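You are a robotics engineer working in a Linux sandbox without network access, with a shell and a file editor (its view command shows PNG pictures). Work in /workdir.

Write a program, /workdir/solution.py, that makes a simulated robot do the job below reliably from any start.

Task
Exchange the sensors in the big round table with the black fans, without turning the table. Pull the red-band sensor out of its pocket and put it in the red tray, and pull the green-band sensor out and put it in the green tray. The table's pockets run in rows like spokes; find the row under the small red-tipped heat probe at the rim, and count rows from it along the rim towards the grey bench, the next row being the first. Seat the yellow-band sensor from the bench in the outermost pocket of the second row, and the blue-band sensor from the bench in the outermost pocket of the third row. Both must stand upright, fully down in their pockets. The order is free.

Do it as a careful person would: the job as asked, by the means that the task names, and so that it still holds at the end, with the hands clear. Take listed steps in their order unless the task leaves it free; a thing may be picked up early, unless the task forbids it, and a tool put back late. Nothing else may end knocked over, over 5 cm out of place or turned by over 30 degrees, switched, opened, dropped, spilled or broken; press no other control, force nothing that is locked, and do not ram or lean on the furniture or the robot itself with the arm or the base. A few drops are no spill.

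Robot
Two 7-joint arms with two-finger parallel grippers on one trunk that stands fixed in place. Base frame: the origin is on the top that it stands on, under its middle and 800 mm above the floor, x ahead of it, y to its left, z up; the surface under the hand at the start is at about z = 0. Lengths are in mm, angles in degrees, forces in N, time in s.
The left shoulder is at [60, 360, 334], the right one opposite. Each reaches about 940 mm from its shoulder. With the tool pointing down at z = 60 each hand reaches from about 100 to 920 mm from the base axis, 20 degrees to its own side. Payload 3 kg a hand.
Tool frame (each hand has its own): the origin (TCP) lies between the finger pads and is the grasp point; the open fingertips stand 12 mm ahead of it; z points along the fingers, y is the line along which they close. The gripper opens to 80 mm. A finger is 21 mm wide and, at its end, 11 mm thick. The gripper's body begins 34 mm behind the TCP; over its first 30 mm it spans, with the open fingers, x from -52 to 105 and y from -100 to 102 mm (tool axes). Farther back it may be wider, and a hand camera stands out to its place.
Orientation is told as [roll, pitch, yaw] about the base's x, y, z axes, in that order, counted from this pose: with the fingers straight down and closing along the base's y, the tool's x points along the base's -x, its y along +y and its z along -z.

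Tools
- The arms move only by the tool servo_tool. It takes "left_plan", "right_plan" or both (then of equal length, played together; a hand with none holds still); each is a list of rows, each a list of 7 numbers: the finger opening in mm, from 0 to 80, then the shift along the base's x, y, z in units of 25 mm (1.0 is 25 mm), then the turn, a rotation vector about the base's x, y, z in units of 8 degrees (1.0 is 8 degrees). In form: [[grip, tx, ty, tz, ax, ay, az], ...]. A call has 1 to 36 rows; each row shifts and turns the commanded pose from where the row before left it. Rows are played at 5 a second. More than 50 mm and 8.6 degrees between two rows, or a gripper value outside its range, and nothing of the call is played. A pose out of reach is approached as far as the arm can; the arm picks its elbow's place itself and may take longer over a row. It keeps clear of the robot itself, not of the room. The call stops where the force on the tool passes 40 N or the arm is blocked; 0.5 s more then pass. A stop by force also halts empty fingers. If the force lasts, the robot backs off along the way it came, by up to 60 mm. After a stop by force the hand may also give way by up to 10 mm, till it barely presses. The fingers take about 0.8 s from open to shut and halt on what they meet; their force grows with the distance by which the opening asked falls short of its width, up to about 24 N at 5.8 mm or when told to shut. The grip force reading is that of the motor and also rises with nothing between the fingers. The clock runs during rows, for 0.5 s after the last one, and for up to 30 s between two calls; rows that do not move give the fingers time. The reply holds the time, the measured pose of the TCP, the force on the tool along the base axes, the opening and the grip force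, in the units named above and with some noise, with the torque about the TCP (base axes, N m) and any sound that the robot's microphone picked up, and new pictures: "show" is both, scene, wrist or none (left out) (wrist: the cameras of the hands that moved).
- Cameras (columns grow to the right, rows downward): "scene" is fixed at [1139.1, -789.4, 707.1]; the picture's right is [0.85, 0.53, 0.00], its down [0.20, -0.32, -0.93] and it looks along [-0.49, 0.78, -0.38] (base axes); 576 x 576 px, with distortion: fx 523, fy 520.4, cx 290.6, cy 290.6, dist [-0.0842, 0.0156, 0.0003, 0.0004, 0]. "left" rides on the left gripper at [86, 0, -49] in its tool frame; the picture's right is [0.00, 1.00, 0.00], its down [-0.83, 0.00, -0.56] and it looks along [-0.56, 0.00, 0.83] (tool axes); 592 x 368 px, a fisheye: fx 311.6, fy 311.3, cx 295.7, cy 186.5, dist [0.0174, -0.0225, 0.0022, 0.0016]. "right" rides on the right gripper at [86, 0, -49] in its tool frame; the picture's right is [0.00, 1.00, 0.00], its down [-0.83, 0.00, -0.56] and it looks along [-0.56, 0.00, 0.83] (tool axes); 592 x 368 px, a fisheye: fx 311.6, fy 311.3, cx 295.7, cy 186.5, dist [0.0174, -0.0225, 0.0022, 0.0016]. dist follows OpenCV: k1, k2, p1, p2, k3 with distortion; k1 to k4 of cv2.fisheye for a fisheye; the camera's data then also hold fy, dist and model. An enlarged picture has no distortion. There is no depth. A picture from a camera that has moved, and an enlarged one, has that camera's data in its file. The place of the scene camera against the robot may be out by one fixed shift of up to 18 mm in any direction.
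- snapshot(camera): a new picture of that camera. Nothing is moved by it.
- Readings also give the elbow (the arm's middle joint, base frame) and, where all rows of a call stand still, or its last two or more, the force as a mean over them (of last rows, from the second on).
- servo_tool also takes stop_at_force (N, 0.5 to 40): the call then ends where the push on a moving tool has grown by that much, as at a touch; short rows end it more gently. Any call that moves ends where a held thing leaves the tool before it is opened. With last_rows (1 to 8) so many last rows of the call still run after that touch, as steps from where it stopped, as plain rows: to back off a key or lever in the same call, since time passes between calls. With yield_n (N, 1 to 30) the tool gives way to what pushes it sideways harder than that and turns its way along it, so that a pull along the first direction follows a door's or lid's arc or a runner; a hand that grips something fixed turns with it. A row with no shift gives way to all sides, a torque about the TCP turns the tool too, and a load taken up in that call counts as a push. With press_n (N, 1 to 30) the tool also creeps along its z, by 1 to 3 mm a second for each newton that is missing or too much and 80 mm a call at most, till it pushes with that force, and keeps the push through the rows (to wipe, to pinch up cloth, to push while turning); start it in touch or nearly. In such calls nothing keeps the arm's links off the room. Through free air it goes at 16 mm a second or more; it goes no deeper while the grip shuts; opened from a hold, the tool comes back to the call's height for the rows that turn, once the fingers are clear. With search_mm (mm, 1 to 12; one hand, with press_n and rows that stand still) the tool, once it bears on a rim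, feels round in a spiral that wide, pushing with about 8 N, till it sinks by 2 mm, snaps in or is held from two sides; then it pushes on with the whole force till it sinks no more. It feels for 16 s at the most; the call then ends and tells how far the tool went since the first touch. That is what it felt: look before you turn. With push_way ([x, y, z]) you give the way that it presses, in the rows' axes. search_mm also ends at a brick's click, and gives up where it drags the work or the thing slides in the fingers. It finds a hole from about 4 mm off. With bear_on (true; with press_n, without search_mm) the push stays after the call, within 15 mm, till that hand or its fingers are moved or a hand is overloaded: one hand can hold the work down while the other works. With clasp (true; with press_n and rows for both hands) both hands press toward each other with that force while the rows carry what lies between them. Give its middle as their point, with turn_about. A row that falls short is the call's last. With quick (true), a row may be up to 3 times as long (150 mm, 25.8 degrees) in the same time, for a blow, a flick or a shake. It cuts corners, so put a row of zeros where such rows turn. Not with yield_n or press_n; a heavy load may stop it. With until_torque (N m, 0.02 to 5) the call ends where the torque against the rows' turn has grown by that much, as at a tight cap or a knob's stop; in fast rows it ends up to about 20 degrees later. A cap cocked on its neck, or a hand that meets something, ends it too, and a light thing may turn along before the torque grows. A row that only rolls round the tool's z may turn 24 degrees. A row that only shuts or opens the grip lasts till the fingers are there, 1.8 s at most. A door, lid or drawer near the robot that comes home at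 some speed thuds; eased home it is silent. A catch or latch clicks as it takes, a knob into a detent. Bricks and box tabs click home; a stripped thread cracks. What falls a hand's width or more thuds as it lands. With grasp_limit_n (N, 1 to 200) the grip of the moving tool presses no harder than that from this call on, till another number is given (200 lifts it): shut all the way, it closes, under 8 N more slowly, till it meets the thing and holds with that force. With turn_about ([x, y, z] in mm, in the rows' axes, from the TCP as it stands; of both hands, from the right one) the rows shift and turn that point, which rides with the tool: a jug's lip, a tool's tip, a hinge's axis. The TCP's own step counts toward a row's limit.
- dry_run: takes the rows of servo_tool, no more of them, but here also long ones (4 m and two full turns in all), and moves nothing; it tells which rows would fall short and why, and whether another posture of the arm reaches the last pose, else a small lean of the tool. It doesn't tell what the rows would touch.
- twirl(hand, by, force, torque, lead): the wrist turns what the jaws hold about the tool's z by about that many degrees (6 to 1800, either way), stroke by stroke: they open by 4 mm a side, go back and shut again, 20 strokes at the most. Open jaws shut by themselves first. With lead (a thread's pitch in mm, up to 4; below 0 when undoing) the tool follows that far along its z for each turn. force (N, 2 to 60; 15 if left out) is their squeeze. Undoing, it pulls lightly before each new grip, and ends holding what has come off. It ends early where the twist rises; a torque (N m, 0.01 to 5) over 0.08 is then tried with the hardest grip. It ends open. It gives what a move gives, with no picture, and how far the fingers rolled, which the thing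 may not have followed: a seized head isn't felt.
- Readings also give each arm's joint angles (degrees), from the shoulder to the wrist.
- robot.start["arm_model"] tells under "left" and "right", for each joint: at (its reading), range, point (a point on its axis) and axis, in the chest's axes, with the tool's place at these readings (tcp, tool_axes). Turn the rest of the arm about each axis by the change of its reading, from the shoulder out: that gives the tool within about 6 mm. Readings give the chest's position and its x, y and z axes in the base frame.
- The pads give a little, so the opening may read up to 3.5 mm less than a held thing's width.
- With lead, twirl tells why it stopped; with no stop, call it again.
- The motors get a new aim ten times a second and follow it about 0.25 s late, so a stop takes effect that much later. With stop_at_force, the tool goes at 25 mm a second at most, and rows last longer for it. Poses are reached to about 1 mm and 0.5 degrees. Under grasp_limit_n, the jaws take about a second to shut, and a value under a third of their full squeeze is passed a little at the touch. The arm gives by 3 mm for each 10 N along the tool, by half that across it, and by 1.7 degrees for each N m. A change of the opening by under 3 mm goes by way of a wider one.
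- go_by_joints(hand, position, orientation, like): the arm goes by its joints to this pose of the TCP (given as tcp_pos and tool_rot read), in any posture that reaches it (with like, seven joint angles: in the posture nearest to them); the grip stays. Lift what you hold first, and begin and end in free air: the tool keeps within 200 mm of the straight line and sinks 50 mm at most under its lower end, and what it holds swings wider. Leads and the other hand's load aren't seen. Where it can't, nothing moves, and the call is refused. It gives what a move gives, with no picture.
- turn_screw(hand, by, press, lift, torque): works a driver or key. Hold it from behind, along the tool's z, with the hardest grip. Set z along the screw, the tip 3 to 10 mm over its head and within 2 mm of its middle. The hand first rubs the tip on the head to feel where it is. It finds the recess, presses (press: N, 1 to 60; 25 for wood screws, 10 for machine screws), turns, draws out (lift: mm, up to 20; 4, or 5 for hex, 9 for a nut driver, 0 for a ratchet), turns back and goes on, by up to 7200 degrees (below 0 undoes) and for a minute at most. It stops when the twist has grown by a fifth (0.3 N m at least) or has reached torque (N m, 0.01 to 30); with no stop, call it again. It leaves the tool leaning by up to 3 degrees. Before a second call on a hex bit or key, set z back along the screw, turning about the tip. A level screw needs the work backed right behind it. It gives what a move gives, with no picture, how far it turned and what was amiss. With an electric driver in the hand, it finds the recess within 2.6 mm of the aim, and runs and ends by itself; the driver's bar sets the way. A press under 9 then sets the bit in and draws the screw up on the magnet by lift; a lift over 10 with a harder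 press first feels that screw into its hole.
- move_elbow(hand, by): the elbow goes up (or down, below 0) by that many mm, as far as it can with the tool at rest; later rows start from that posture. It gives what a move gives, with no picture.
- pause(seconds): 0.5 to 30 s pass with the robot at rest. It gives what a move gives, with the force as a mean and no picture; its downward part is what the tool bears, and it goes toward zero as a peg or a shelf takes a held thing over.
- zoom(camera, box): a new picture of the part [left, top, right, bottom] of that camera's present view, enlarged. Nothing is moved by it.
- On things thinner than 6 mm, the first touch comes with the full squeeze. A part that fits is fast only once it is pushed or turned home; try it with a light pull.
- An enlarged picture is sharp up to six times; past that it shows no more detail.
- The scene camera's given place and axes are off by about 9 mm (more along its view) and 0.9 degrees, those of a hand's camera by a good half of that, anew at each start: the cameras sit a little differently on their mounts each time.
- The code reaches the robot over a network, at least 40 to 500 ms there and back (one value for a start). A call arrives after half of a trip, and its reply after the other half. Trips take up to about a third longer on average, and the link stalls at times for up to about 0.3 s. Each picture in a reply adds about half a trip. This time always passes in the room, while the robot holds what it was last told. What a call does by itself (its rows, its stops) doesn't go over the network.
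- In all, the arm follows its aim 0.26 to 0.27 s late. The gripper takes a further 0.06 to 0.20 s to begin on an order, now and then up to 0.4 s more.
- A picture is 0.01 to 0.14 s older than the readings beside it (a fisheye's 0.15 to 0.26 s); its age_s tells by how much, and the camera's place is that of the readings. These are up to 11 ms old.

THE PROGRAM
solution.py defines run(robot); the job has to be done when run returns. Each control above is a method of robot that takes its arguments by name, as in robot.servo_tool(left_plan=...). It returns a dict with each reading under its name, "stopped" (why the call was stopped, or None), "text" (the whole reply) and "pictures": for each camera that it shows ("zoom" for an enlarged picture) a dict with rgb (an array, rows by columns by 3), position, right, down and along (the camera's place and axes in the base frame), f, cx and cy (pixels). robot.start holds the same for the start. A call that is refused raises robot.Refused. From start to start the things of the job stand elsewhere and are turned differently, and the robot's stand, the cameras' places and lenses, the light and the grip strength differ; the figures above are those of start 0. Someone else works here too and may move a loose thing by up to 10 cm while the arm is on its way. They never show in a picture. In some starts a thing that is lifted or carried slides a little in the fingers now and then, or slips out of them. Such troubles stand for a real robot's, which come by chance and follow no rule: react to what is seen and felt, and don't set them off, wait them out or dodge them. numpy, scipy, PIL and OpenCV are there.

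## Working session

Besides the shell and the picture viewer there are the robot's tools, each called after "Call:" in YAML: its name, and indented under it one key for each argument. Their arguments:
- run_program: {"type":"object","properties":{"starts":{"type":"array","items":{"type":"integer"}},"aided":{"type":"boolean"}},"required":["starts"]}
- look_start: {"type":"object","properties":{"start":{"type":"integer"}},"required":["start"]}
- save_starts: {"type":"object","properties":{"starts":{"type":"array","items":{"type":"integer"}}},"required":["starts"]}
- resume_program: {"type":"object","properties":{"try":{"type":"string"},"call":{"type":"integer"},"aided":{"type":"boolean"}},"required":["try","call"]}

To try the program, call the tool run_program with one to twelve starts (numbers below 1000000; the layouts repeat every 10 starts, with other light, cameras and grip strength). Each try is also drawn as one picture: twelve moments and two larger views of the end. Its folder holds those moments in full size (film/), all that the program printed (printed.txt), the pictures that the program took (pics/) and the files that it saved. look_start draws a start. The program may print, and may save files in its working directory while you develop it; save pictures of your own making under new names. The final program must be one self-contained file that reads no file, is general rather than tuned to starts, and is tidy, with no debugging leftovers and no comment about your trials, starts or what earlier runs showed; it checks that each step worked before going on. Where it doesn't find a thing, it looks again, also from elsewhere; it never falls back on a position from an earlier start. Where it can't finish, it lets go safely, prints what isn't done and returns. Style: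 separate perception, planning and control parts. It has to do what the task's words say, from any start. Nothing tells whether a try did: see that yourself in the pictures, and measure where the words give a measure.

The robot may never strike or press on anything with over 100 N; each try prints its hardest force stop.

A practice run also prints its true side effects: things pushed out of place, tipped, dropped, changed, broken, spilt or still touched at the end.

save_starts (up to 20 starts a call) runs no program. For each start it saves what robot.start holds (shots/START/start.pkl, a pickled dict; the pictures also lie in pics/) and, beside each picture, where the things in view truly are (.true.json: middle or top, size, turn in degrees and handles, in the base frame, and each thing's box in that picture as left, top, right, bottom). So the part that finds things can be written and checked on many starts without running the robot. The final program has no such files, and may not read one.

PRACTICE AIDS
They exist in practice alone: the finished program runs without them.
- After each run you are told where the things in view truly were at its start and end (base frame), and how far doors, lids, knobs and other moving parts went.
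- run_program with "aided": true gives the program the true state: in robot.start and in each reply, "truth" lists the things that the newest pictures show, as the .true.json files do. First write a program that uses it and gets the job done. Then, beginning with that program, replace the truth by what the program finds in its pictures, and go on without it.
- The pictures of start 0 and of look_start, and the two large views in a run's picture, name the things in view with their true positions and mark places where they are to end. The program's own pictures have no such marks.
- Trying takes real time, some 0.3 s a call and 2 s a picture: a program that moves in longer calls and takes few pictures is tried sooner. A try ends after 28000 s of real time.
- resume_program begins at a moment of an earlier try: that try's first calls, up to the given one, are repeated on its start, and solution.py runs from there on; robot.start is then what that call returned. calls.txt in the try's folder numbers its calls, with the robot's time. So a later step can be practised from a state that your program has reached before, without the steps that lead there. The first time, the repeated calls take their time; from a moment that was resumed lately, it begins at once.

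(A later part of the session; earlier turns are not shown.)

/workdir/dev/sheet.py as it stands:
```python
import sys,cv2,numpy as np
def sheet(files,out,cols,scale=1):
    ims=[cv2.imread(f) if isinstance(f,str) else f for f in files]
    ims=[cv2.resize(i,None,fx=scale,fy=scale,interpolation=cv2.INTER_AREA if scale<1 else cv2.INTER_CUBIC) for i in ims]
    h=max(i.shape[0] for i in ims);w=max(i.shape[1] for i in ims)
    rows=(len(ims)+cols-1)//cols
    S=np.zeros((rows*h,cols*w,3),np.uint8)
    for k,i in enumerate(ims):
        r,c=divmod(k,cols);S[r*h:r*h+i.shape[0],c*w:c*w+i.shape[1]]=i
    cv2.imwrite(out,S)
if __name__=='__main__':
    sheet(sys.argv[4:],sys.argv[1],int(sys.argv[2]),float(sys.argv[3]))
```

View /workdir/dev/a.png

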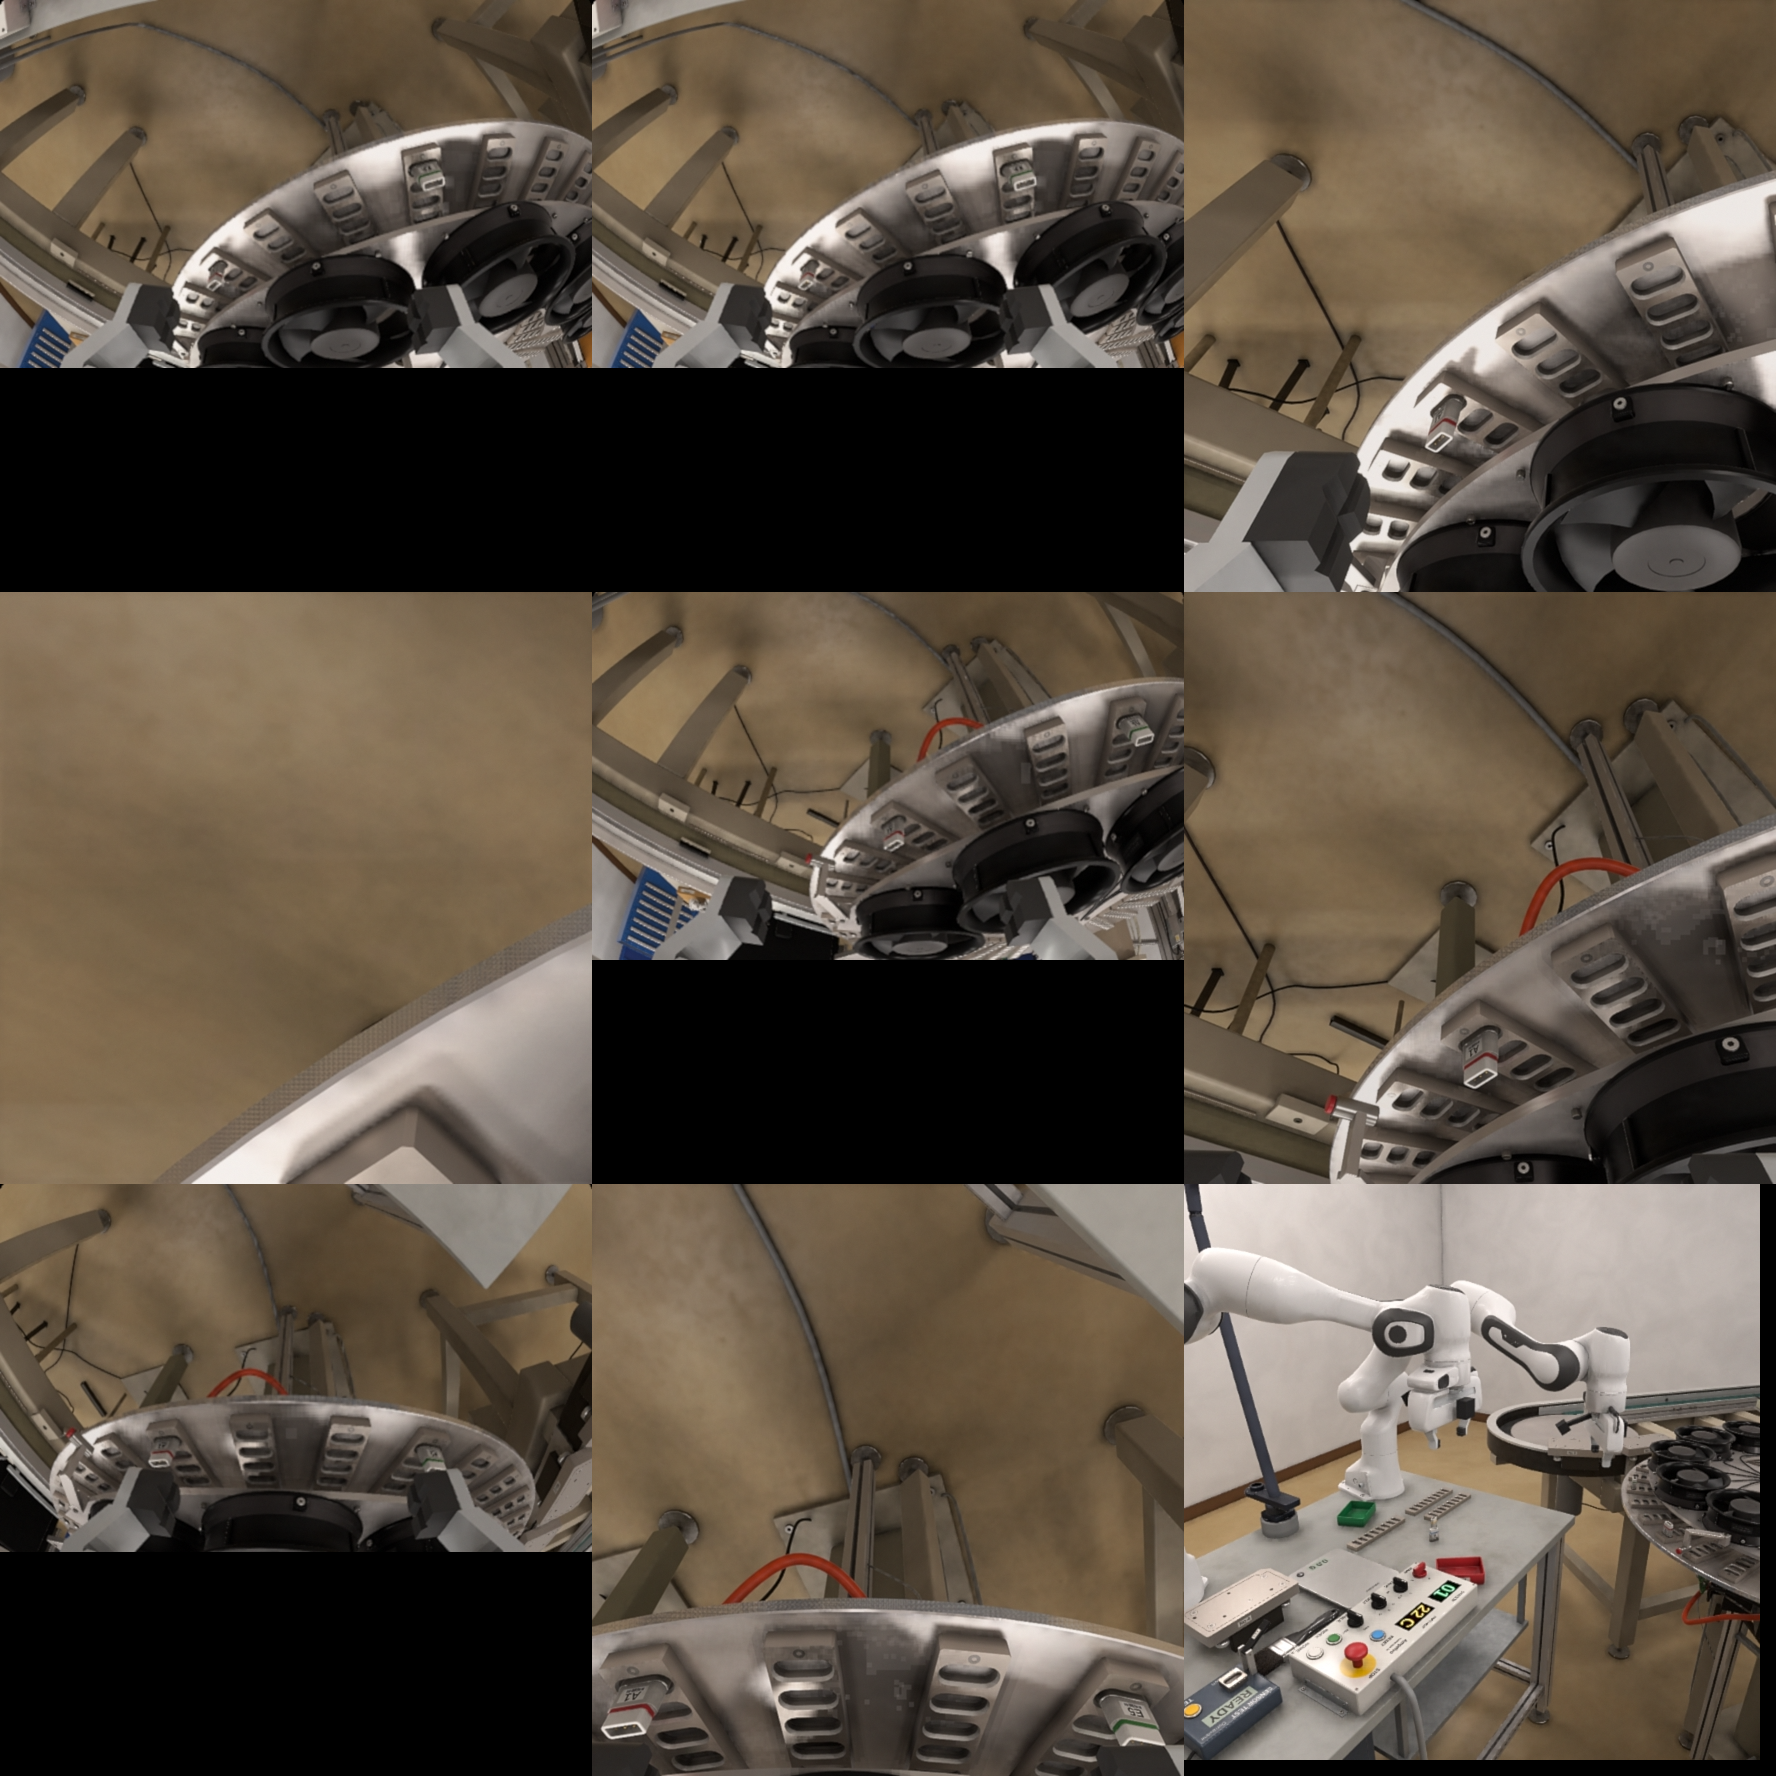

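```bash
cd /workdir; cat > dev/kin.py <<'E'
import numpy as np,pickle
from scipy.spatial.transform import Rotation as Rot
from scipy.optimize import least_squares
def rot(a,t):
    K=np.array([[0,-a[2],a[1]],[a[2],0,-a[0]],[-a[1],a[0],0]]);return np.eye(3)+np.sin(t)*K+(1-np.cos(t))*K@K
class Arm:
    def __init__(s,st,h='left'):
        m=st['arm_model'][h]; c=np.array(st['chest position'])
        s.at=np.array(m['at']);s.rng=np.array(m['range']);s.pt=np.array(m['point'])+c;s.ax=np.array(m['axis']);s.ax/=np.linalg.norm(s.ax,axis=1)[:,None]
        s.tcp=np.array(m['tcp'])+c;s.R=np.array(m['tool_axes']).T
    def fk(s,q,full=False):
        R=np.eye(3);t=np.zeros(3);P=[];A=[]
        for i in range(7):
            P.append(R@s.pt[i]+t);A.append(R@s.ax[i])
            r=rot(s.ax[i],np.radians(q[i]-s.at[i]));t=t+R@(s.pt[i]-r@s.pt[i]);R=R@r
        if full: return R@s.tcp+t,R@s.R,np.array(P),np.array(A)
        return R@s.tcp+t,R@s.R
    def ik(s,p,R,q0,margin=3):
        def f(q):
            a,B=s.fk(q);return np.r_[a-p,200*Rot.from_matrix(B@R.T).as_rotvec(),0.003*(q-q0)]
        lo,hi=s.rng[:,0]+margin,s.rng[:,1]-margin
        r=least_squares(f,np.clip(q0,lo+.1,hi-.1),bounds=(lo,hi))
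        return r.x,np.linalg.norm(r.fun[:6])
if __name__=='__main__':
    st=pickle.load(open('shots/0/start.pkl','rb'));a=Arm(st)
    print(a.fk([-5.3, 28.4, 2.7, 78.9, -1.4, 72.8, -2.5]))
    p,R,P,A=a.fk([0,0,0,90,0,90,0],True);print(p,R.round(2),P.round(1),A.round(2))
    for q4 in range(6,50,4):
        p,R,P,A=a.fk([0,0,0,q4,0,90,0],True);print(q4,np.linalg.norm(P[4]-P[0]))
    for q6 in (-33,0,45,90,179):
        p,R,P,A=a.fk([0,90,0,27,0,q6,0],True);print(q6,p.round(),R[:,2].round(2),P[4].round())
E
python3 dev/kin.py
```

```text
(array([760.49111644, 399.98203647, 330.46048994]), array([[-9.99999151e-01, -1.82729012e-04, -1.29829181e-03],
       [-1.83884680e-04,  9.99999604e-01,  8.82395077e-04],
       [ 1.29812003e-03,  8.82623042e-04, -9.99998778e-01]]))
[614.45554299 360.06594568 525.52315907] [[-1. -0. -0.]
 [-0.  1.  0.]
 [ 0.  0. -1.]] [[ 59.9 360.1 334.1]
 [ 59.9 360.1 334.1]
 [ 60.  360.1 650.2]
 [142.4 360.1 650.1]
 [526.4 360.1 732.5]
 [526.4 360.1 732.5]
 [614.5 360.1 625.5]] [[ 0.  0. -1.]
 [-0.  1.  0.]
 [-0. -0. -1.]
 [ 0.  1. -0.]
 [-1.  0.  0.]
 [-0.  1.  0.]
 [ 0. -0.  1.]]
6 707.6150854723047
10 711.6711511016201
14 714.8677962885922
18 717.2010242815079
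22 718.6679190019511
26 719.2666476058776
30 718.9964621056098
34 717.8577000344543
38 715.8517841465978
42 712.9812211555893
46 709.2495995254994
-33 [952. 360. 260.] [ 0.99 -0.    0.1 ] [755. 360. 151.]
0 [980. 360. 135.] [ 0.89 -0.   -0.45] [755. 360. 151.]
45 [903. 360. -19.] [ 0.31  0.   -0.95] [755. 360. 151.]
90 [740. 360. -74.] [-0.45 -0.   -0.89] [755. 360. 151.]
179 [531. 360. 162.] [-0.9  -0.    0.44] [755. 360. 151.]
```

```bash
cd /workdir; cat > dev/reach.py <<'E'
import numpy as np
S=np.array([60,360,334.])
def need(p,h,l):
    h,l=np.radians([h,l]);z=np.array([np.sin(l)*np.cos(h),np.sin(l)*np.sin(h),-np.cos(l)])
    d=np.array(p)-207*z-S;a=d@z;pp=np.sqrt(d@d-a*a);return np.hypot(a,pp-88)
for name,p in [('red5',(961,204,152)),('red0',(961,304,152)),('red3',(961,354,152)),('red9',(938,266,148)),('p5_5',(901,267,152)),('p5_3',(901,417,152)),('p4_3',(853,490,152)),('p4_5',(853,340,152)),('g3',(820,571,152))]:
    print(name,p)
    H=(-60,-42,-30,-20,-10,0,10,20,28,38,48)
    print('   ',' '.join(f'{h:4d}' for h in H))
    for l in ((0,10,20,25,30,35,40,45,50,55,60,70) if 'red' in name else (0,5,10,15,20,25,30)):
        print(f'{l:3d}',' '.join(f'{need(p,h,l):4.0f}' for h in H))
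E
python3 dev/reach.py
```

```text
red5 (961, 204, 152)
     -60  -42  -30  -20  -10    0   10   20   28   38   48
  0  827  827  827  827  827  827  827  827  827  827  827
 10  804  797  794  792  792  792  794  796  799  803  808
 20  785  771  765  762  761  762  765  770  775  783  792
 25  776  759  752  749  748  749  752  758  764  773  785
 30  768  749  741  737  736  737  741  747  754  765  778
 35  761  740  732  728  726  728  731  738  746  758  772
 40  755  732  724  720  718  720  723  730  738  751  768
 45  749  726  717  714  713  714  717  724  732  746  763
 50  745  721  713  710  709  710  712  719  727  741  760
 55  742  717  710  708  707  708  709  715  723  738  757
 60  739  714  708  708  708  708  708  712  720  735  755
 70  737  711  708  712  717  712  708  710  717  732  754
red0 (961, 304, 152)
     -60  -42  -30  -20  -10    0   10   20   28   38   48
  0  815  815  815  815  815  815  815  815  815  815  815
 10  796  788  784  782  780  780  781  783  785  789  793
 20  779  763  756  752  750  750  751  755  759  766  774
 25  771  753  744  739  737  736  738  742  747  756  766
 30  765  743  733  728  725  725  727  731  737  746  758
 35  759  735  724  718  715  715  717  722  728  738  751
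 40  753  727  716  710  707  707  709  714  720  731  745
 45  749  721  710  704  701  701  703  708  714  725  740
 50  746  716  705  700  698  697  699  703  709  720  736
 55  743  712  701  697  696  696  697  699  705  716  733
 60  741  709  699  696  697  697  696  697  702  713  730
 70  739  706  697  697  703  704  698  696  699  710  728
red3 (961, 354, 152)
     -60  -42  -30  -20  -10    0   10   20   28   38   48
  0  813  813  813  813  813  813  813  813  813  813  813
 10  796  787  783  780  779  778  779  781  783  786  790
 20  780  764  756  751  749  748  749  752  755  762  770
 25  774  754  744  739  736  734  736  739  744  751  761
 30  768  745  734  728  724  723  724  728  733  741  752
 35  762  736  725  718  714  713  714  718  724  733  745
 40  757  729  717  710  706  705  706  710  716  725  739
 45  754  723  710  704  700  699  700  704  709  719  733
 50  750  718  705  699  696  696  696  699  704  714  729
 55  748  715  702  696  694  694  695  696  701  710  725
 60  746  712  699  695  695  695  694  695  698  707  723
 70  745  708  696  695  699  704  699  694  696  704  720
red9 (938, 266, 148)
     -60  -42  -30  -20  -10    0   10   20   28   38   48
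  0  795  795  795  795  795  795  795  795  795  795  795
 10  775  767  763  761  760  761  762  764  766  770  775
 20  757  742  735  732  730  730  732  736  741  748  757
 25  749  731  723  719  717  717  720  724  730  738  749
 30  742  721  712  708  705  706  708  714  720  730  742
 35  735  713  703  698  696  696  699  704  711  722  736
 40  730  705  695  690  688  688  691  697  703  715  730
 45  725  699  689  684  682  682  685  690  697  709  726
 50  721  694  684  680  679  679  681  685  692  705  722
 55  718  690  681  678  677  677  678  682  688  701  719
 60  716  687  679  677  678  678  677  680  686  698  717
 70  715  684  678  680  686  685  679  678  683  695  715
p5_5 (901, 267, 152)
     -60  -42  -30  -20  -10    0   10   20   28   38   48
  0  759  759  759  759  759  759  759  759  759  759  759
  5  748  744  742  741  741  741  741  742  744  746  748
 10  738  730  726  725  724  724  725  727  730  734  738
 15  728  717  712  709  708  708  710  713  716  722  729
 20  720  705  698  695  693  693  695  699  704  711  720
 25  712  694  686  682  680  680  683  687  693  702  712
 30  705  684  675  670  668  669  671  677  683  693  705
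p5_3 (901, 417, 152)
     -60  -42  -30  -20  -10    0   10   20   28   38   48
  0  755  755  755  755  755  755  755  755  755  755  755
  5  747  743  740  739  738  737  738  738  739  740  742
 10  740  731  726  723  721  720  721  722  723  726  730
 15  733  720  713  709  706  704  705  706  709  713  719
 20  727  710  701  695  692  690  690  692  695  701  708
 25  721  700  689  683  679  677  677  679  683  690  698
 30  716  691  679  672  667  665  665  668  672  679  689
p4_3 (853, 490, 152)
     -60  -42  -30  -20  -10    0   10   20   28   38   48
  0  716  716  716  716  716  716  716  716  716  716  716
  5  710  705  702  700  699  698  698  698  699  700  702
 10  704  694  689  685  683  681  681  682  683  685  689
 15  699  684  677  672  668  666  665  666  668  671  676
 20  694  675  665  659  654  651  650  651  654  658  665
 25  690  667  655  647  641  638  637  638  641  646  654
 30  686  659  645  636  630  627  626  627  630  636  645
p4_5 (853, 340, 152)
     -60  -42  -30  -20  -10    0   10   20   28   38   48
  0  706  706  706  706  706  706  706  706  706  706  706
  5  696  692  690  689  688  688  688  689  690  692  694
 10  688  679  675  672  671  671  671  673  675  679  683
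 15  679  667  661  657  655  655  656  658  661  666  673
 20  672  656  648  643  641  640  641  644  648  655  663
 25  665  645  636  631  628  627  628  632  637  644  654
 30  659  636  626  620  616  615  617  621  626  635  646
g3 (820, 571, 152)
     -60  -42  -30  -20  -10    0   10   20   28   38   48
  0  701  701  701  701  701  701  701  701  701  701  701
  5  697  692  689  687  685  684  683  683  684  685  686
 10  693  683  677  673  670  667  666  666  667  669  672
 15  689  674  665  660  655  652  650  650  651  654  658
 20  686  666  655  648  642  638  636  636  637  640  646
 25  684  659  646  637  630  625  623  623  624  628  634
 30  682  653  637  627  619  614  611  611  613  617  624
```

```bash
cd /workdir; cat > dev/lib0.py <<'E'
import numpy as np, pickle, os, cv2
from scipy.spatial.transform import Rotation as Rot
R0=np.diag([-1.,1,-1])
def rpy2R(r): return Rot.from_euler('xyz',r,degrees=True).as_matrix()@R0
def R2rpy(R): return Rot.from_matrix(R@R0).as_euler('xyz',degrees=True)
def tool(heading,lean,spin=0):
    return Rot.from_euler('z',heading,degrees=True).as_matrix()@Rot.from_euler('y',-lean,degrees=True).as_matrix()@R0@Rot.from_euler('z',spin,degrees=True).as_matrix()
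def proj(p,X):
    X=np.atleast_2d(X).astype(float)-p['position']; x,y,z=X@p['right'],X@p['down'],X@p['along']
    if p.get('model')=='fisheye':
        r=np.hypot(x,y)+1e-9; t=np.arctan2(r,z); k=p['dist']; d=t*(1+k[0]*t**2+k[1]*t**4+k[2]*t**6+k[3]*t**8)/r
        return np.c_[p['cx']+p['f']*x*d,p['cy']+p['fy']*y*d]
    x,y=x/z,y/z
    if p.get('model')=='radial':
        k=p['dist'];r2=x*x+y*y;d=1+k[0]*r2+k[1]*r2*r2;x,y=x*d,y*d
    return np.c_[p['cx']+p['f']*x,p['cy']+p.get('fy',p['f'])*y]
class Bot:
    def __init__(s,robot):
        s.r=robot; s.last=robot.start; s.grip={'left':80,'right':80}; s.n=0
        s.cmd={h:s.pose(h) for h in('left','right')}; s.cam={}
    def pose(s,h='left'): return np.array(s.last[h+'_tcp_pos']),rpy2R(s.last[h+'_tool_rot'])
    def rows(s,p,R,h='left',step=40,turn=7):
        p0,Ra=s.cmd[h]; d=np.array(p)-p0; rv=Rot.from_matrix(R@Ra.T).as_rotvec(degrees=True)
        n=int(max(1,np.ceil(np.linalg.norm(d)/step),np.ceil(np.linalg.norm(rv)/turn)))
        return [[s.grip[h],*(d/n/25),*(rv/n/8)]]*n
    def move(s,p,R,h='left',step=40,turn=7,still=2,**k):
        rows=s.rows(p,R,h,step,turn)+[[s.grip[h],0,0,0,0,0,0]]*still
        s.cmd[h]=(np.array(p,float),R)
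        for i in range(0,len(rows),36):
            s.last=s.r.servo_tool(**{h+'_plan':[[float(x) for x in r] for r in rows[i:i+36]]},**k)
            if s.last['stopped']: s.cmd[h]=s.pose(h); break
        q,Q=s.pose(h)
        print('move',h,np.round(p,1),'err',np.round(q-p,1),np.round(Rot.from_matrix(Q@R.T).as_rotvec(degrees=True),1),'F',s.last[h+'_force'],'w',s.last[h+'_gripper_width'],'q',s.last[h+'_joint angles'],'stop',s.last['stopped'],'t',s.last['t'])
        return s.last
    def keep(s,name,rep):
        for c,p in rep['pictures'].items():
            p=dict(p); p['reading']={k:v for k,v in s.last.items() if k not in('pictures','text','arm_model')}
            pickle.dump(p,open(f'{name}.pkl','wb')); return p
    def snap(s,name,cam='left'):
        s.cam[cam]=s.keep(name,s.r.snapshot(camera=cam)); return s.cam[cam]
    def zoom(s,name,box,cam='left'): return s.keep(name,s.r.zoom(camera=cam,box=[int(b) for b in box]))
    def zoomat(s,name,X,half,cam='left'):
        p=s.cam[cam]; u,v=proj(p,X)[0]; H,W=p['rgb'].shape[:2]
        u=np.clip(u,half,W-half);v=np.clip(v,half,H-half)
        return s.zoom(name,[u-half,v-half,u+half,v+half],cam)
E
cat > dev/e2.py <<'E'
def run(robot):
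    b=Bot(robot)
    b.move([450,-200,330],tool(45,25),'right')
    b.move([450,-100,300],tool(90,50),'right')
    b.move([450,250,250],tool(0,0))
    b.snap('g1','right'); b.zoomat('g1z',[430,250,310],75,'right')
    b.move([450,250,250],tool(90,0))
    b.snap('g2','right'); b.zoomat('g2z',[450,250,310],75,'right')
    b.move([450,250,250],tool(-60,0))
    b.snap('g3','right'); b.zoomat('g3z',[450,250,310],75,'right')
    b.move([450,-250,350],tool(45,20),'right')
    C=np.array([1295,675,0.])
    def P(a,r,z): return C+[r*np.cos(np.radians(a)),r*np.sin(np.radians(a)),z]
    b.move([760,380,300],tool(20,10))
    views=[([860,400,290],(30,0)),([880,310,270],(10,25)),([880,300,230],(35,45)),([840,330,200],(38,45)),([850,400,280],(-30,15)),([800,480,260],(20,20))]
    for i,(p,o) in enumerate(views):
        b.move(p,tool(*o)); b.snap(f'v{i}')
        for a in (-122,-132,-142,-152,-162):
            u=proj(b.cam['left'],P(a,500,140))[0]
            if 30<u[0]<560 and 30<u[1]<340: b.zoomat(f'v{i}z{-a}',P(a,500,140),60)
    b.move([760,380,300],tool(20,10))
E
cat dev/lib0.py dev/e2.py > solution.py
```

```text
(no output)
```

Call:
run_program:
  starts: [0]

```text
start 0: the program ran to its end; ended at 62 s after 54 calls; force stops 0; side effects: none; picture: runs/003_start0/film.png
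truly, at the start (base frame, mm): red-band sensor middle [961.0, 304.0, 142.0], turned -41.0 degrees; red sorting tray middle [551.0, 79.0, 16.0], turned 38.0 degrees; green-band sensor middle [819.0, 521.0, 142.0], turned -70.0 degrees; green sorting tray middle [131.0, 170.0, 15.0], turned -67.0 degrees; yellow-band sensor middle [359.0, 236.0, 18.0], turned -78.0 degrees; fifth outer pocket top [901.0, 367.0, 124.0], turned -142.0 degrees; blue-band sensor middle [396.0, 187.0, 18.0], turned 65.0 degrees; fourth outer pocket top [853.0, 440.0, 124.0], turned -152.0 degrees; main switch middle [518.0, -30.0, 65.0], turned to 90.0 degrees (shut 0.0, open 90.0); fan switch middle [518.0, -95.0, 65.0], turned to 0.0 degrees (shut 0.0, open 120.0); belt switch middle [518.0, -163.0, 65.0], turned to 0.0 degrees (shut -50.0, open 50.0); table direction switch middle [518.0, -230.0, 65.0], turned to 0.0 degrees (shut 0.0, open 90.0); reset button middle [579.0, -235.0, 57.0], slid to -0.0 (shut 0.0, open 4.0); pocket bar middle [315.0, 370.0, 6.0], turned -90.0 degrees; pocket bar middle [245.0, 370.0, 6.0], turned -90.0 degrees; emergency stop button middle [600.0, -310.0, 80.0], slid to 0.0 (shut 0.0, open 8.0)
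truly, at the end (base frame, mm): red-band sensor middle [961.0, 304.0, 142.0], turned -41.0 degrees; red sorting tray middle [551.0, 79.0, 16.0], turned 38.0 degrees; green-band sensor middle [819.0, 521.0, 142.0], turned -70.0 degrees; green sorting tray middle [131.0, 170.0, 15.0], turned -67.0 degrees; yellow-band sensor middle [359.0, 236.0, 18.0], turned -78.0 degrees; fifth outer pocket top [901.0, 367.0, 124.0], turned -142.0 degrees; blue-band sensor middle [396.0, 187.0, 18.0], turned 65.0 degrees; fourth outer pocket top [853.0, 440.0, 124.0], turned -152.0 degrees; fan impeller middle [974.0, 450.0, 209.0], turned to 0.0 degrees (shut 0.0, open 360.0); round fan middle [974.0, 450.0, 203.0], turned -158.0 degrees; tester contact arm middle [442.0, -392.0, 99.0], turned to 150.0 degrees (shut 0.0, open 150.0); table direction switch middle [518.0, -230.0, 65.0], turned to 0.0 degrees (shut 0.0, open 90.0); index button middle [518.0, -287.0, 57.0], slid to -0.0 (shut 0.0, open 4.0); fan impeller middle [913.0, 618.0, 209.0], turned to -0.0 degrees (shut 0.0, open 360.0); belt switch middle [518.0, -163.0, 65.0], turned to 0.0 degrees (shut -50.0, open 50.0); round fan middle [913.0, 618.0, 203.0], turned -170.0 degrees
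truly, parts that move: main switch turns from 0 (shut) to 90 (open) degrees: 90 at the start, 90 to 90 on the way, 90 at the end; fan switch turns from 0 (shut) to 120 (open) degrees: 0 at the start, 0 to 0 on the way, 0 at the end; belt switch turns from -50 (shut) to 50 (open) degrees: 0 at the start, 0 to 0 on the way, 0 at the end; table direction switch turns from 0 (shut) to 90 (open) degrees: 0 at the start, 0 to 0 on the way, 0 at the end; reset button slides from 0 (shut) to 4 (open) mm: -0 at the start, -0 to -0 on the way, -0 at the end; emergency stop button slides from 0 (shut) to 8 (open) mm: 0 at the start, 0 to 0 on the way, 0 at the end; index button slides from 0 (shut) to 4 (open) mm: -0 at the start, -0 to -0 on the way, -0 at the end; tester contact arm turns from 0 (shut) to 150 (open) degrees: 150 at the start, 150 to 150 on the way, 150 at the end
move right [ 450 -200  330] err [ 0.1  0.  -0.7] [ 0.3  0.1 -0.1] F [0.6, -0.7, -0.2] w 79.8 q [32.8, -32.9, -13.1, 158.4, 6.5, 31.0, -29.5] stop None t 2.8
move right [ 450 -100  300] err [-0.1 -1.2  0.2] [ 0.1 -0.  -0.2] F [0.2, 0.7, -0.1] w 79.8 q [87.5, -35.9, -62.6, 152.3, 31.6, 26.2, -92.7] stop None t 5.7
move left [450 250 250] err [-0.8  2.5 -1.1] [0. 0. 0.] F [0.4, 0.4, -0.5] w 80.0 q [-1.1, -18.9, 16.9, 151.4, 7.4, 46.9, 9.8] stop None t 8.3
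move left [450 250 250] err [0.4 0.  0.8] [ 0.   0.2 -0.1] F [0.7, 0.1, 0.3] w 80.0 q [-14.2, -20.6, 30.4, 150.6, 13.8, 48.3, 95.1] stop None t 13.2
move left [450 250 250] err [0.  0.4 0.4] [ 0.1 -0.  -0.1] F [-0.1, 0.4, -0.2] w 80.0 q [9.0, -18.2, 6.9, 151.2, 2.8, 46.8, -46.5] stop None t 20.0
move right [ 450 -250  350] err [-0.2  0.  -0.6] [ 0.2 -0.1 -0.1] F [0.4, 0.0, 0.6] w 79.8 q [28.9, -36.3, -15.9, 155.1, 1.2, 42.7, -31.2] stop None t 23.9
move left [760 380 300] err [ 0.3 -0.5 -0.4] [-0.   0.3 -0.1] F [-0.7, 0.4, -0.1] w 80.0 q [0.8, 23.4, -2.0, 93.7, -3.0, 53.8, 20.5] stop None t 27.6
move left [860 400 290] err [-9.9 -2.7  0.7] [ 0.4 -0.7 -0.9] F [-0.7, -0.3, 0.7] w 80.0 q [-2.2, 63.7, -1.6, 24.3, 1.0, 91.3, 26.3] stop None t 29.6
move left [880 310 270] err [-8.9 -1.9  0.4] [ 0.4 -0.5 -0.5] F [0.6, 0.8, 0.1] w 80.0 q [5.7, 40.2, -1.8, 76.9, -8.2, 38.4, 19.4] stop None t 35.1
move left [880 300 230] err [-7.4 -1.9  0.8] [ 0.8 -0.2 -0.4] F [-1.4, 0.1, 0.0] w 80.0 q [30.5, 46.9, -31.9, 83.5, -25.7, 24.1, 69.3] stop None t 39.9
move left [840 330 200] err [-6.9 -0.7  1.1] [ 0.8 -0.3 -0.5] F [-0.2, 0.4, -0.3] w 80.0 q [34.1, 44.0, -36.7, 95.0, -31.2, 18.2, 77.6] stop None t 44.4
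move left [850 400 280] err [-9.  -1.5  2. ] [-0.4 -0.7 -1. ] F [0.0, 0.7, 0.5] w 80.0 q [-19.4, 40.8, 21.4, 72.8, -5.7, 55.5, -32.8] stop None t 51.0
move left [800 480 260] err [-7.4 -1.8  1.7] [ 0.3 -0.6 -0.7] F [0.0, 1.0, -0.5] w 80.0 q [-12.2, 28.6, 4.0, 95.4, -9.6, 36.0, 17.1] stop None t 56.3
move left [760 380 300] err [-7.9 -2.5  1.5] [ 0.2 -0.9 -0.6] F [0.1, -0.4, -0.4] w 80.0 q [-6.7, 21.3, 6.7, 97.0, -7.4, 51.6, 22.8] stop None t 61.4
```

```bash
cd /workdir; cat > dev/show.py <<'E'
import sys,pickle,cv2
sys.path.insert(0,'dev')
from sheet import sheet
ims=[]
for f in sys.argv[4:]:
    i=pickle.load(open(f,'rb'))['rgb'][:,:,::-1].copy(); cv2.putText(i,f.split('/')[-1][:-4],(5,20),0,.7,(0,255,255),2); ims.append(i)
sheet(ims,sys.argv[1],int(sys.argv[2]),float(sys.argv[3]))
E
ls runs/003_start0; cd runs/003_start0; cd ../..; python3 dev/show.py dev/a.png 3 0.9 runs/003_start0/g?z.pkl; python3 dev/show.py dev/b.png 3 1 runs/003_start0/v?.pkl
```

```text
calls.txt
film
film.png
g1.pkl
g1z.pkl
g2.pkl
g2z.pkl
g3.pkl
g3z.pkl
pics
printed.txt
solution.py
v0.pkl
v0z122.pkl
v0z132.pkl
v0z142.pkl
v0z152.pkl
v0z162.pkl
v1.pkl
v1z122.pkl
v1z132.pkl
v1z142.pkl
v1z152.pkl
v2.pkl
v2z122.pkl
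v2z132.pkl
v2z142.pkl
v2z152.pkl
v2z162.pkl
v3.pkl
v3z122.pkl
v3z132.pkl
v3z142.pkl
v3z152.pkl
v3z162.pkl
v4.pkl
v4z122.pkl
v4z132.pkl
v4z142.pkl
v4z152.pkl
v5.pkl
v5z122.pkl
v5z132.pkl
v5z142.pkl
v5z152.pkl
v5z162.pkl
```

View /workdir/dev/a.png

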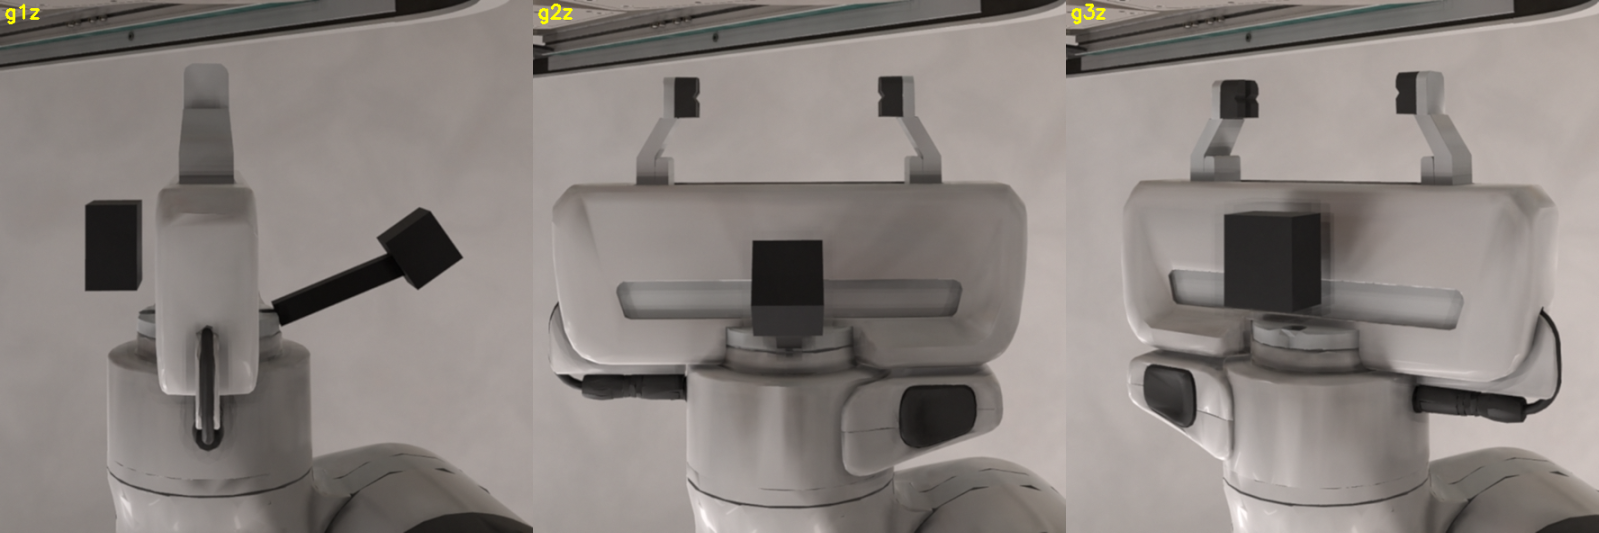

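View /workdir/dev/b.png

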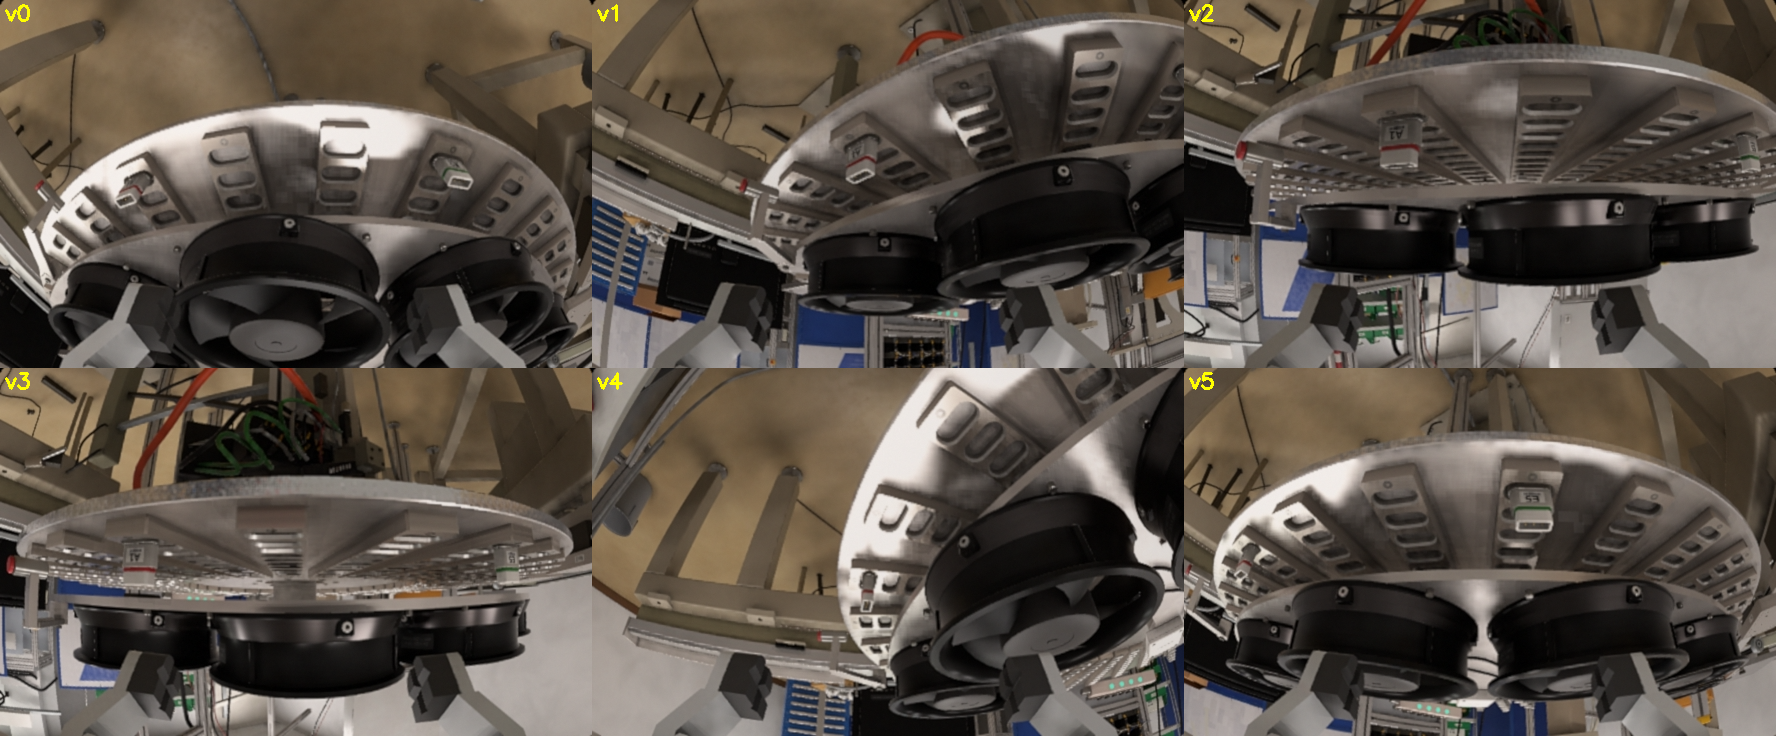

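```bash
cd /workdir; R=runs/003_start0; python3 dev/show.py dev/a.png 4 0.75 $R/v0z{122,132,142,152}.pkl $R/v1z{122,132,142,152}.pkl $R/v3z{122,132}.pkl $R/v4z122.pkl $R/v5z162.pkl
```

```text
(no output)
```

View /workdir/dev/a.png

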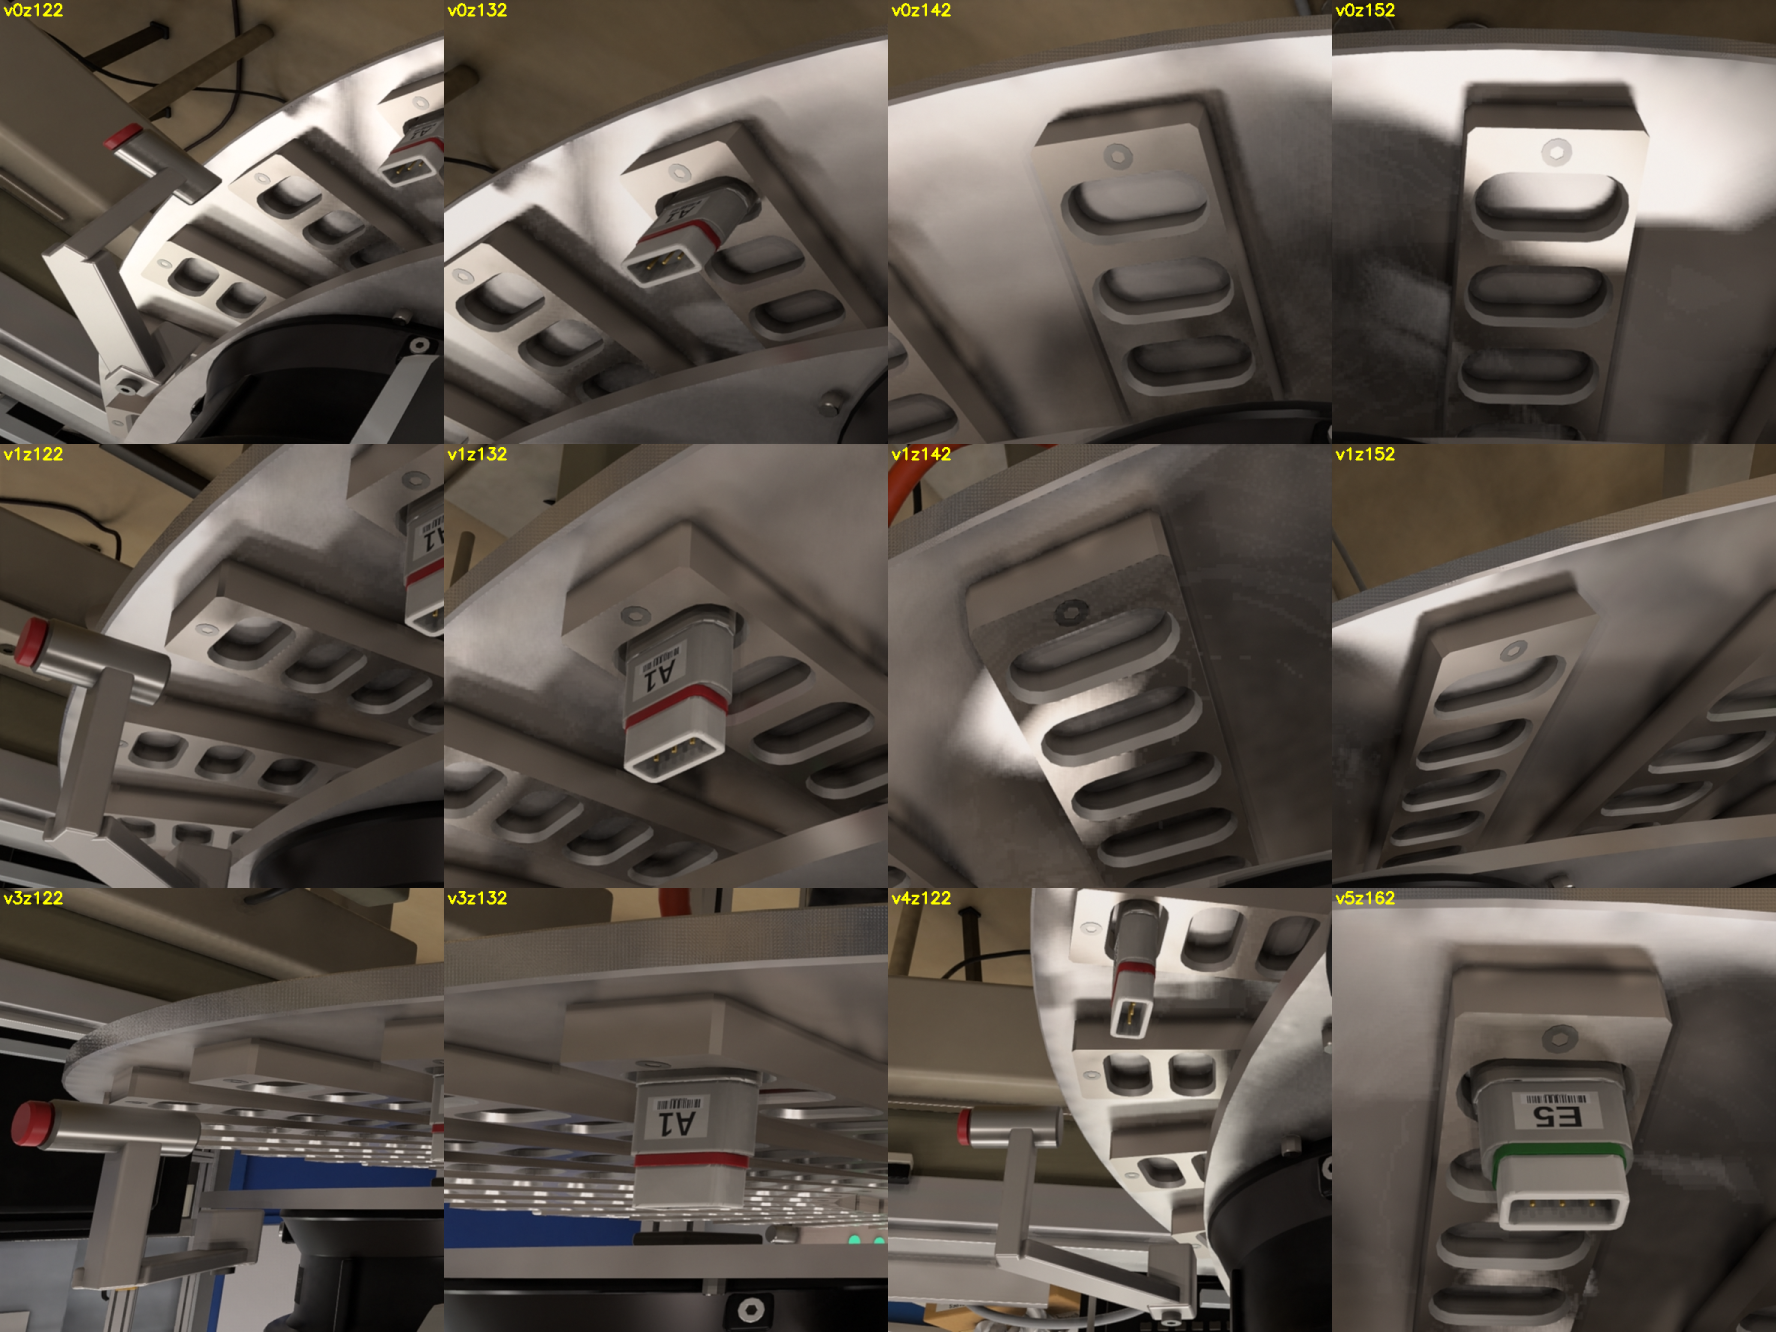

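```bash
cd /workdir; cat > dev/cam.py <<'E'
import numpy as np,cv2,pickle,glob
from scipy.spatial.transform import Rotation as Rot
from scipy.optimize import least_squares
from scipy import ndimage
class View:
    def __init__(s,p,name=''):
        s.p=p;s.name=name;s.rgb=p['rgb'];s.t=np.array(p['position'],float)
        M=np.array([p['right'],p['down'],p['along']],float).T;U,_,V=np.linalg.svd(M);s.R=U@V
        s.f=np.array([p['f'],p.get('fy',p['f'])]);s.c=np.array([p['cx'],p['cy']]);s.model=p.get('model');s.k=p.get('dist')
    def pose(s,d):
        return s.R@Rot.from_rotvec(d[:3],degrees=True).as_matrix(),s.t+s.R@d[3:6]
    def proj(s,X,d=np.zeros(6)):
        R,t=s.pose(d);Y=(np.asarray(X,float)-t)@R
        if s.model=='fisheye':
            r=np.hypot(Y[...,0],Y[...,1])+1e-9;a=np.arctan2(r,Y[...,2]);k=s.k
            m=a*(1+k[0]*a**2+k[1]*a**4+k[2]*a**6+k[3]*a**8)/r
        else: m=1/np.maximum(Y[...,2],1e-3)
        return Y[...,:2]*m[...,None]*s.f+s.c
    def ray(s,u,d=np.zeros(6)):
        R,t=s.pose(d);x=(np.asarray(u,float)-s.c)/s.f
        if s.model=='fisheye':
            r=np.linalg.norm(x,axis=-1)+1e-9;a=r.copy();k=s.k
            for _ in range(8): a=r/(1+k[0]*a**2+k[1]*a**4+k[2]*a**6+k[3]*a**8)
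            v=np.concatenate([x*(np.sin(a)/r)[...,None],np.cos(a)[...,None]],-1)
        else:
            v=np.concatenate([x,np.ones(x.shape[:-1]+(1,))],-1);v/=np.linalg.norm(v,axis=-1,keepdims=True)
        return t,v@R.T
    def onplane(s,u,z,d=np.zeros(6)):
        t,v=s.ray(u,d);return t+v*((z-t[2])/v[...,2])[...,None]
    def rect(s,O,ex,ey,half,res,d=np.zeros(6)):
        hx,hy=np.broadcast_to(half,2);a=np.arange(-hx,hx+1e-6,res);b=np.arange(-hy,hy+1e-6,res)
        X=np.asarray(O)+a[None,:,None]*np.asarray(ex)+b[:,None,None]*np.asarray(ey);u=s.proj(X,d).astype(np.float32)
        return cv2.remap(s.rgb,u[...,0],u[...,1],cv2.INTER_CUBIC)
def load(f): return View(pickle.load(open(f,'rb')),f.split('/')[-1][:-4])
def unit(a): return np.array([np.cos(np.radians(a)),np.sin(np.radians(a)),0])
def triang(obs,d):
    A=np.zeros((3,3));b=np.zeros(3)
    for v,u in obs:
        t,r=v.ray(np.array(u,float),d);M=np.eye(3)-np.outer(r,r);A+=M;b+=M@t
    return np.linalg.solve(A,b)
E
cat > dev/t1.py <<'E'
import sys;sys.path.insert(0,'dev')
from cam import *
from sheet import sheet
for f in sorted(glob.glob('runs/003_start0/v[01]*.pkl')):
    v=load(f);print(v.name,v.t,Rot.from_matrix(v.R).as_euler('xyz',degrees=True).round(2),v.f,v.c,v.p['age_s'])
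ims=[]
for nm,O,a in(('132',[961,304,160],-41),('162',[819.5,521,160],-70)):
    for f in sorted(glob.glob(f'runs/003_start0/v?z{nm}.pkl')):
        v=load(f);i=v.rect(O,unit(a),unit(a-90),(22,18),0.15)[:,:,::-1].copy();cv2.putText(i,v.name,(3,15),0,.5,(0,255,255));cv2.drawMarker(i,(147,120),(0,255,0));ims.append(i)
sheet(ims,'dev/a.png',6)
E
python3 dev/t1.py
```

```text
v0 [773.7 355.5 338.1] [1.4509e+02 2.0000e-02 1.1909e+02] [311.6 311.3] [295.7 186.5] 0.185
v0z122 [773.7 355.5 338.2] [1.4509e+02 2.0000e-02 1.1909e+02] [813.4 813.4] [1035.6  186.4] 0.207
v0z132 [773.8 355.5 338.2] [1.4508e+02 2.0000e-02 1.1909e+02] [1112.6 1112.6] [963.6 298. ] 0.195
v0z142 [773.8 355.5 338.2] [1.4508e+02 2.0000e-02 1.1909e+02] [1406.6 1406.6] [635.8 413. ] 0.19
v0z152 [773.8 355.5 338.2] [1.4509e+02 2.0000e-02 1.1909e+02] [1441.8 1441.8] [ 60.4 448.8] 0.208
v0z162 [773.8 355.5 338.2] [1.4508e+02 2.0000e-02 1.1909e+02] [1133.5 1133.5] [-342.   379.6] 0.186
v1 [773.2 292.2 277.4] [120.21  -0.15  99.49] [311.6 311.3] [295.7 186.5] 0.192
v1z122 [773.2 292.2 277.4] [120.21  -0.15  99.49] [1368.9 1368.9] [722.7 268.6] 0.211
v1z132 [773.2 292.2 277.4] [120.22  -0.15  99.49] [1460.9 1460.9] [434.8 463.9] 0.212
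v1z142 [773.2 292.2 277.4] [120.22  -0.15  99.49] [1297.8 1297.8] [-93.6 668. ] 0.204
v1z152 [773.2 292.2 277.4] [120.22  -0.15  99.49] [690.9 690.9] [-360.7  646.8] 0.188
```

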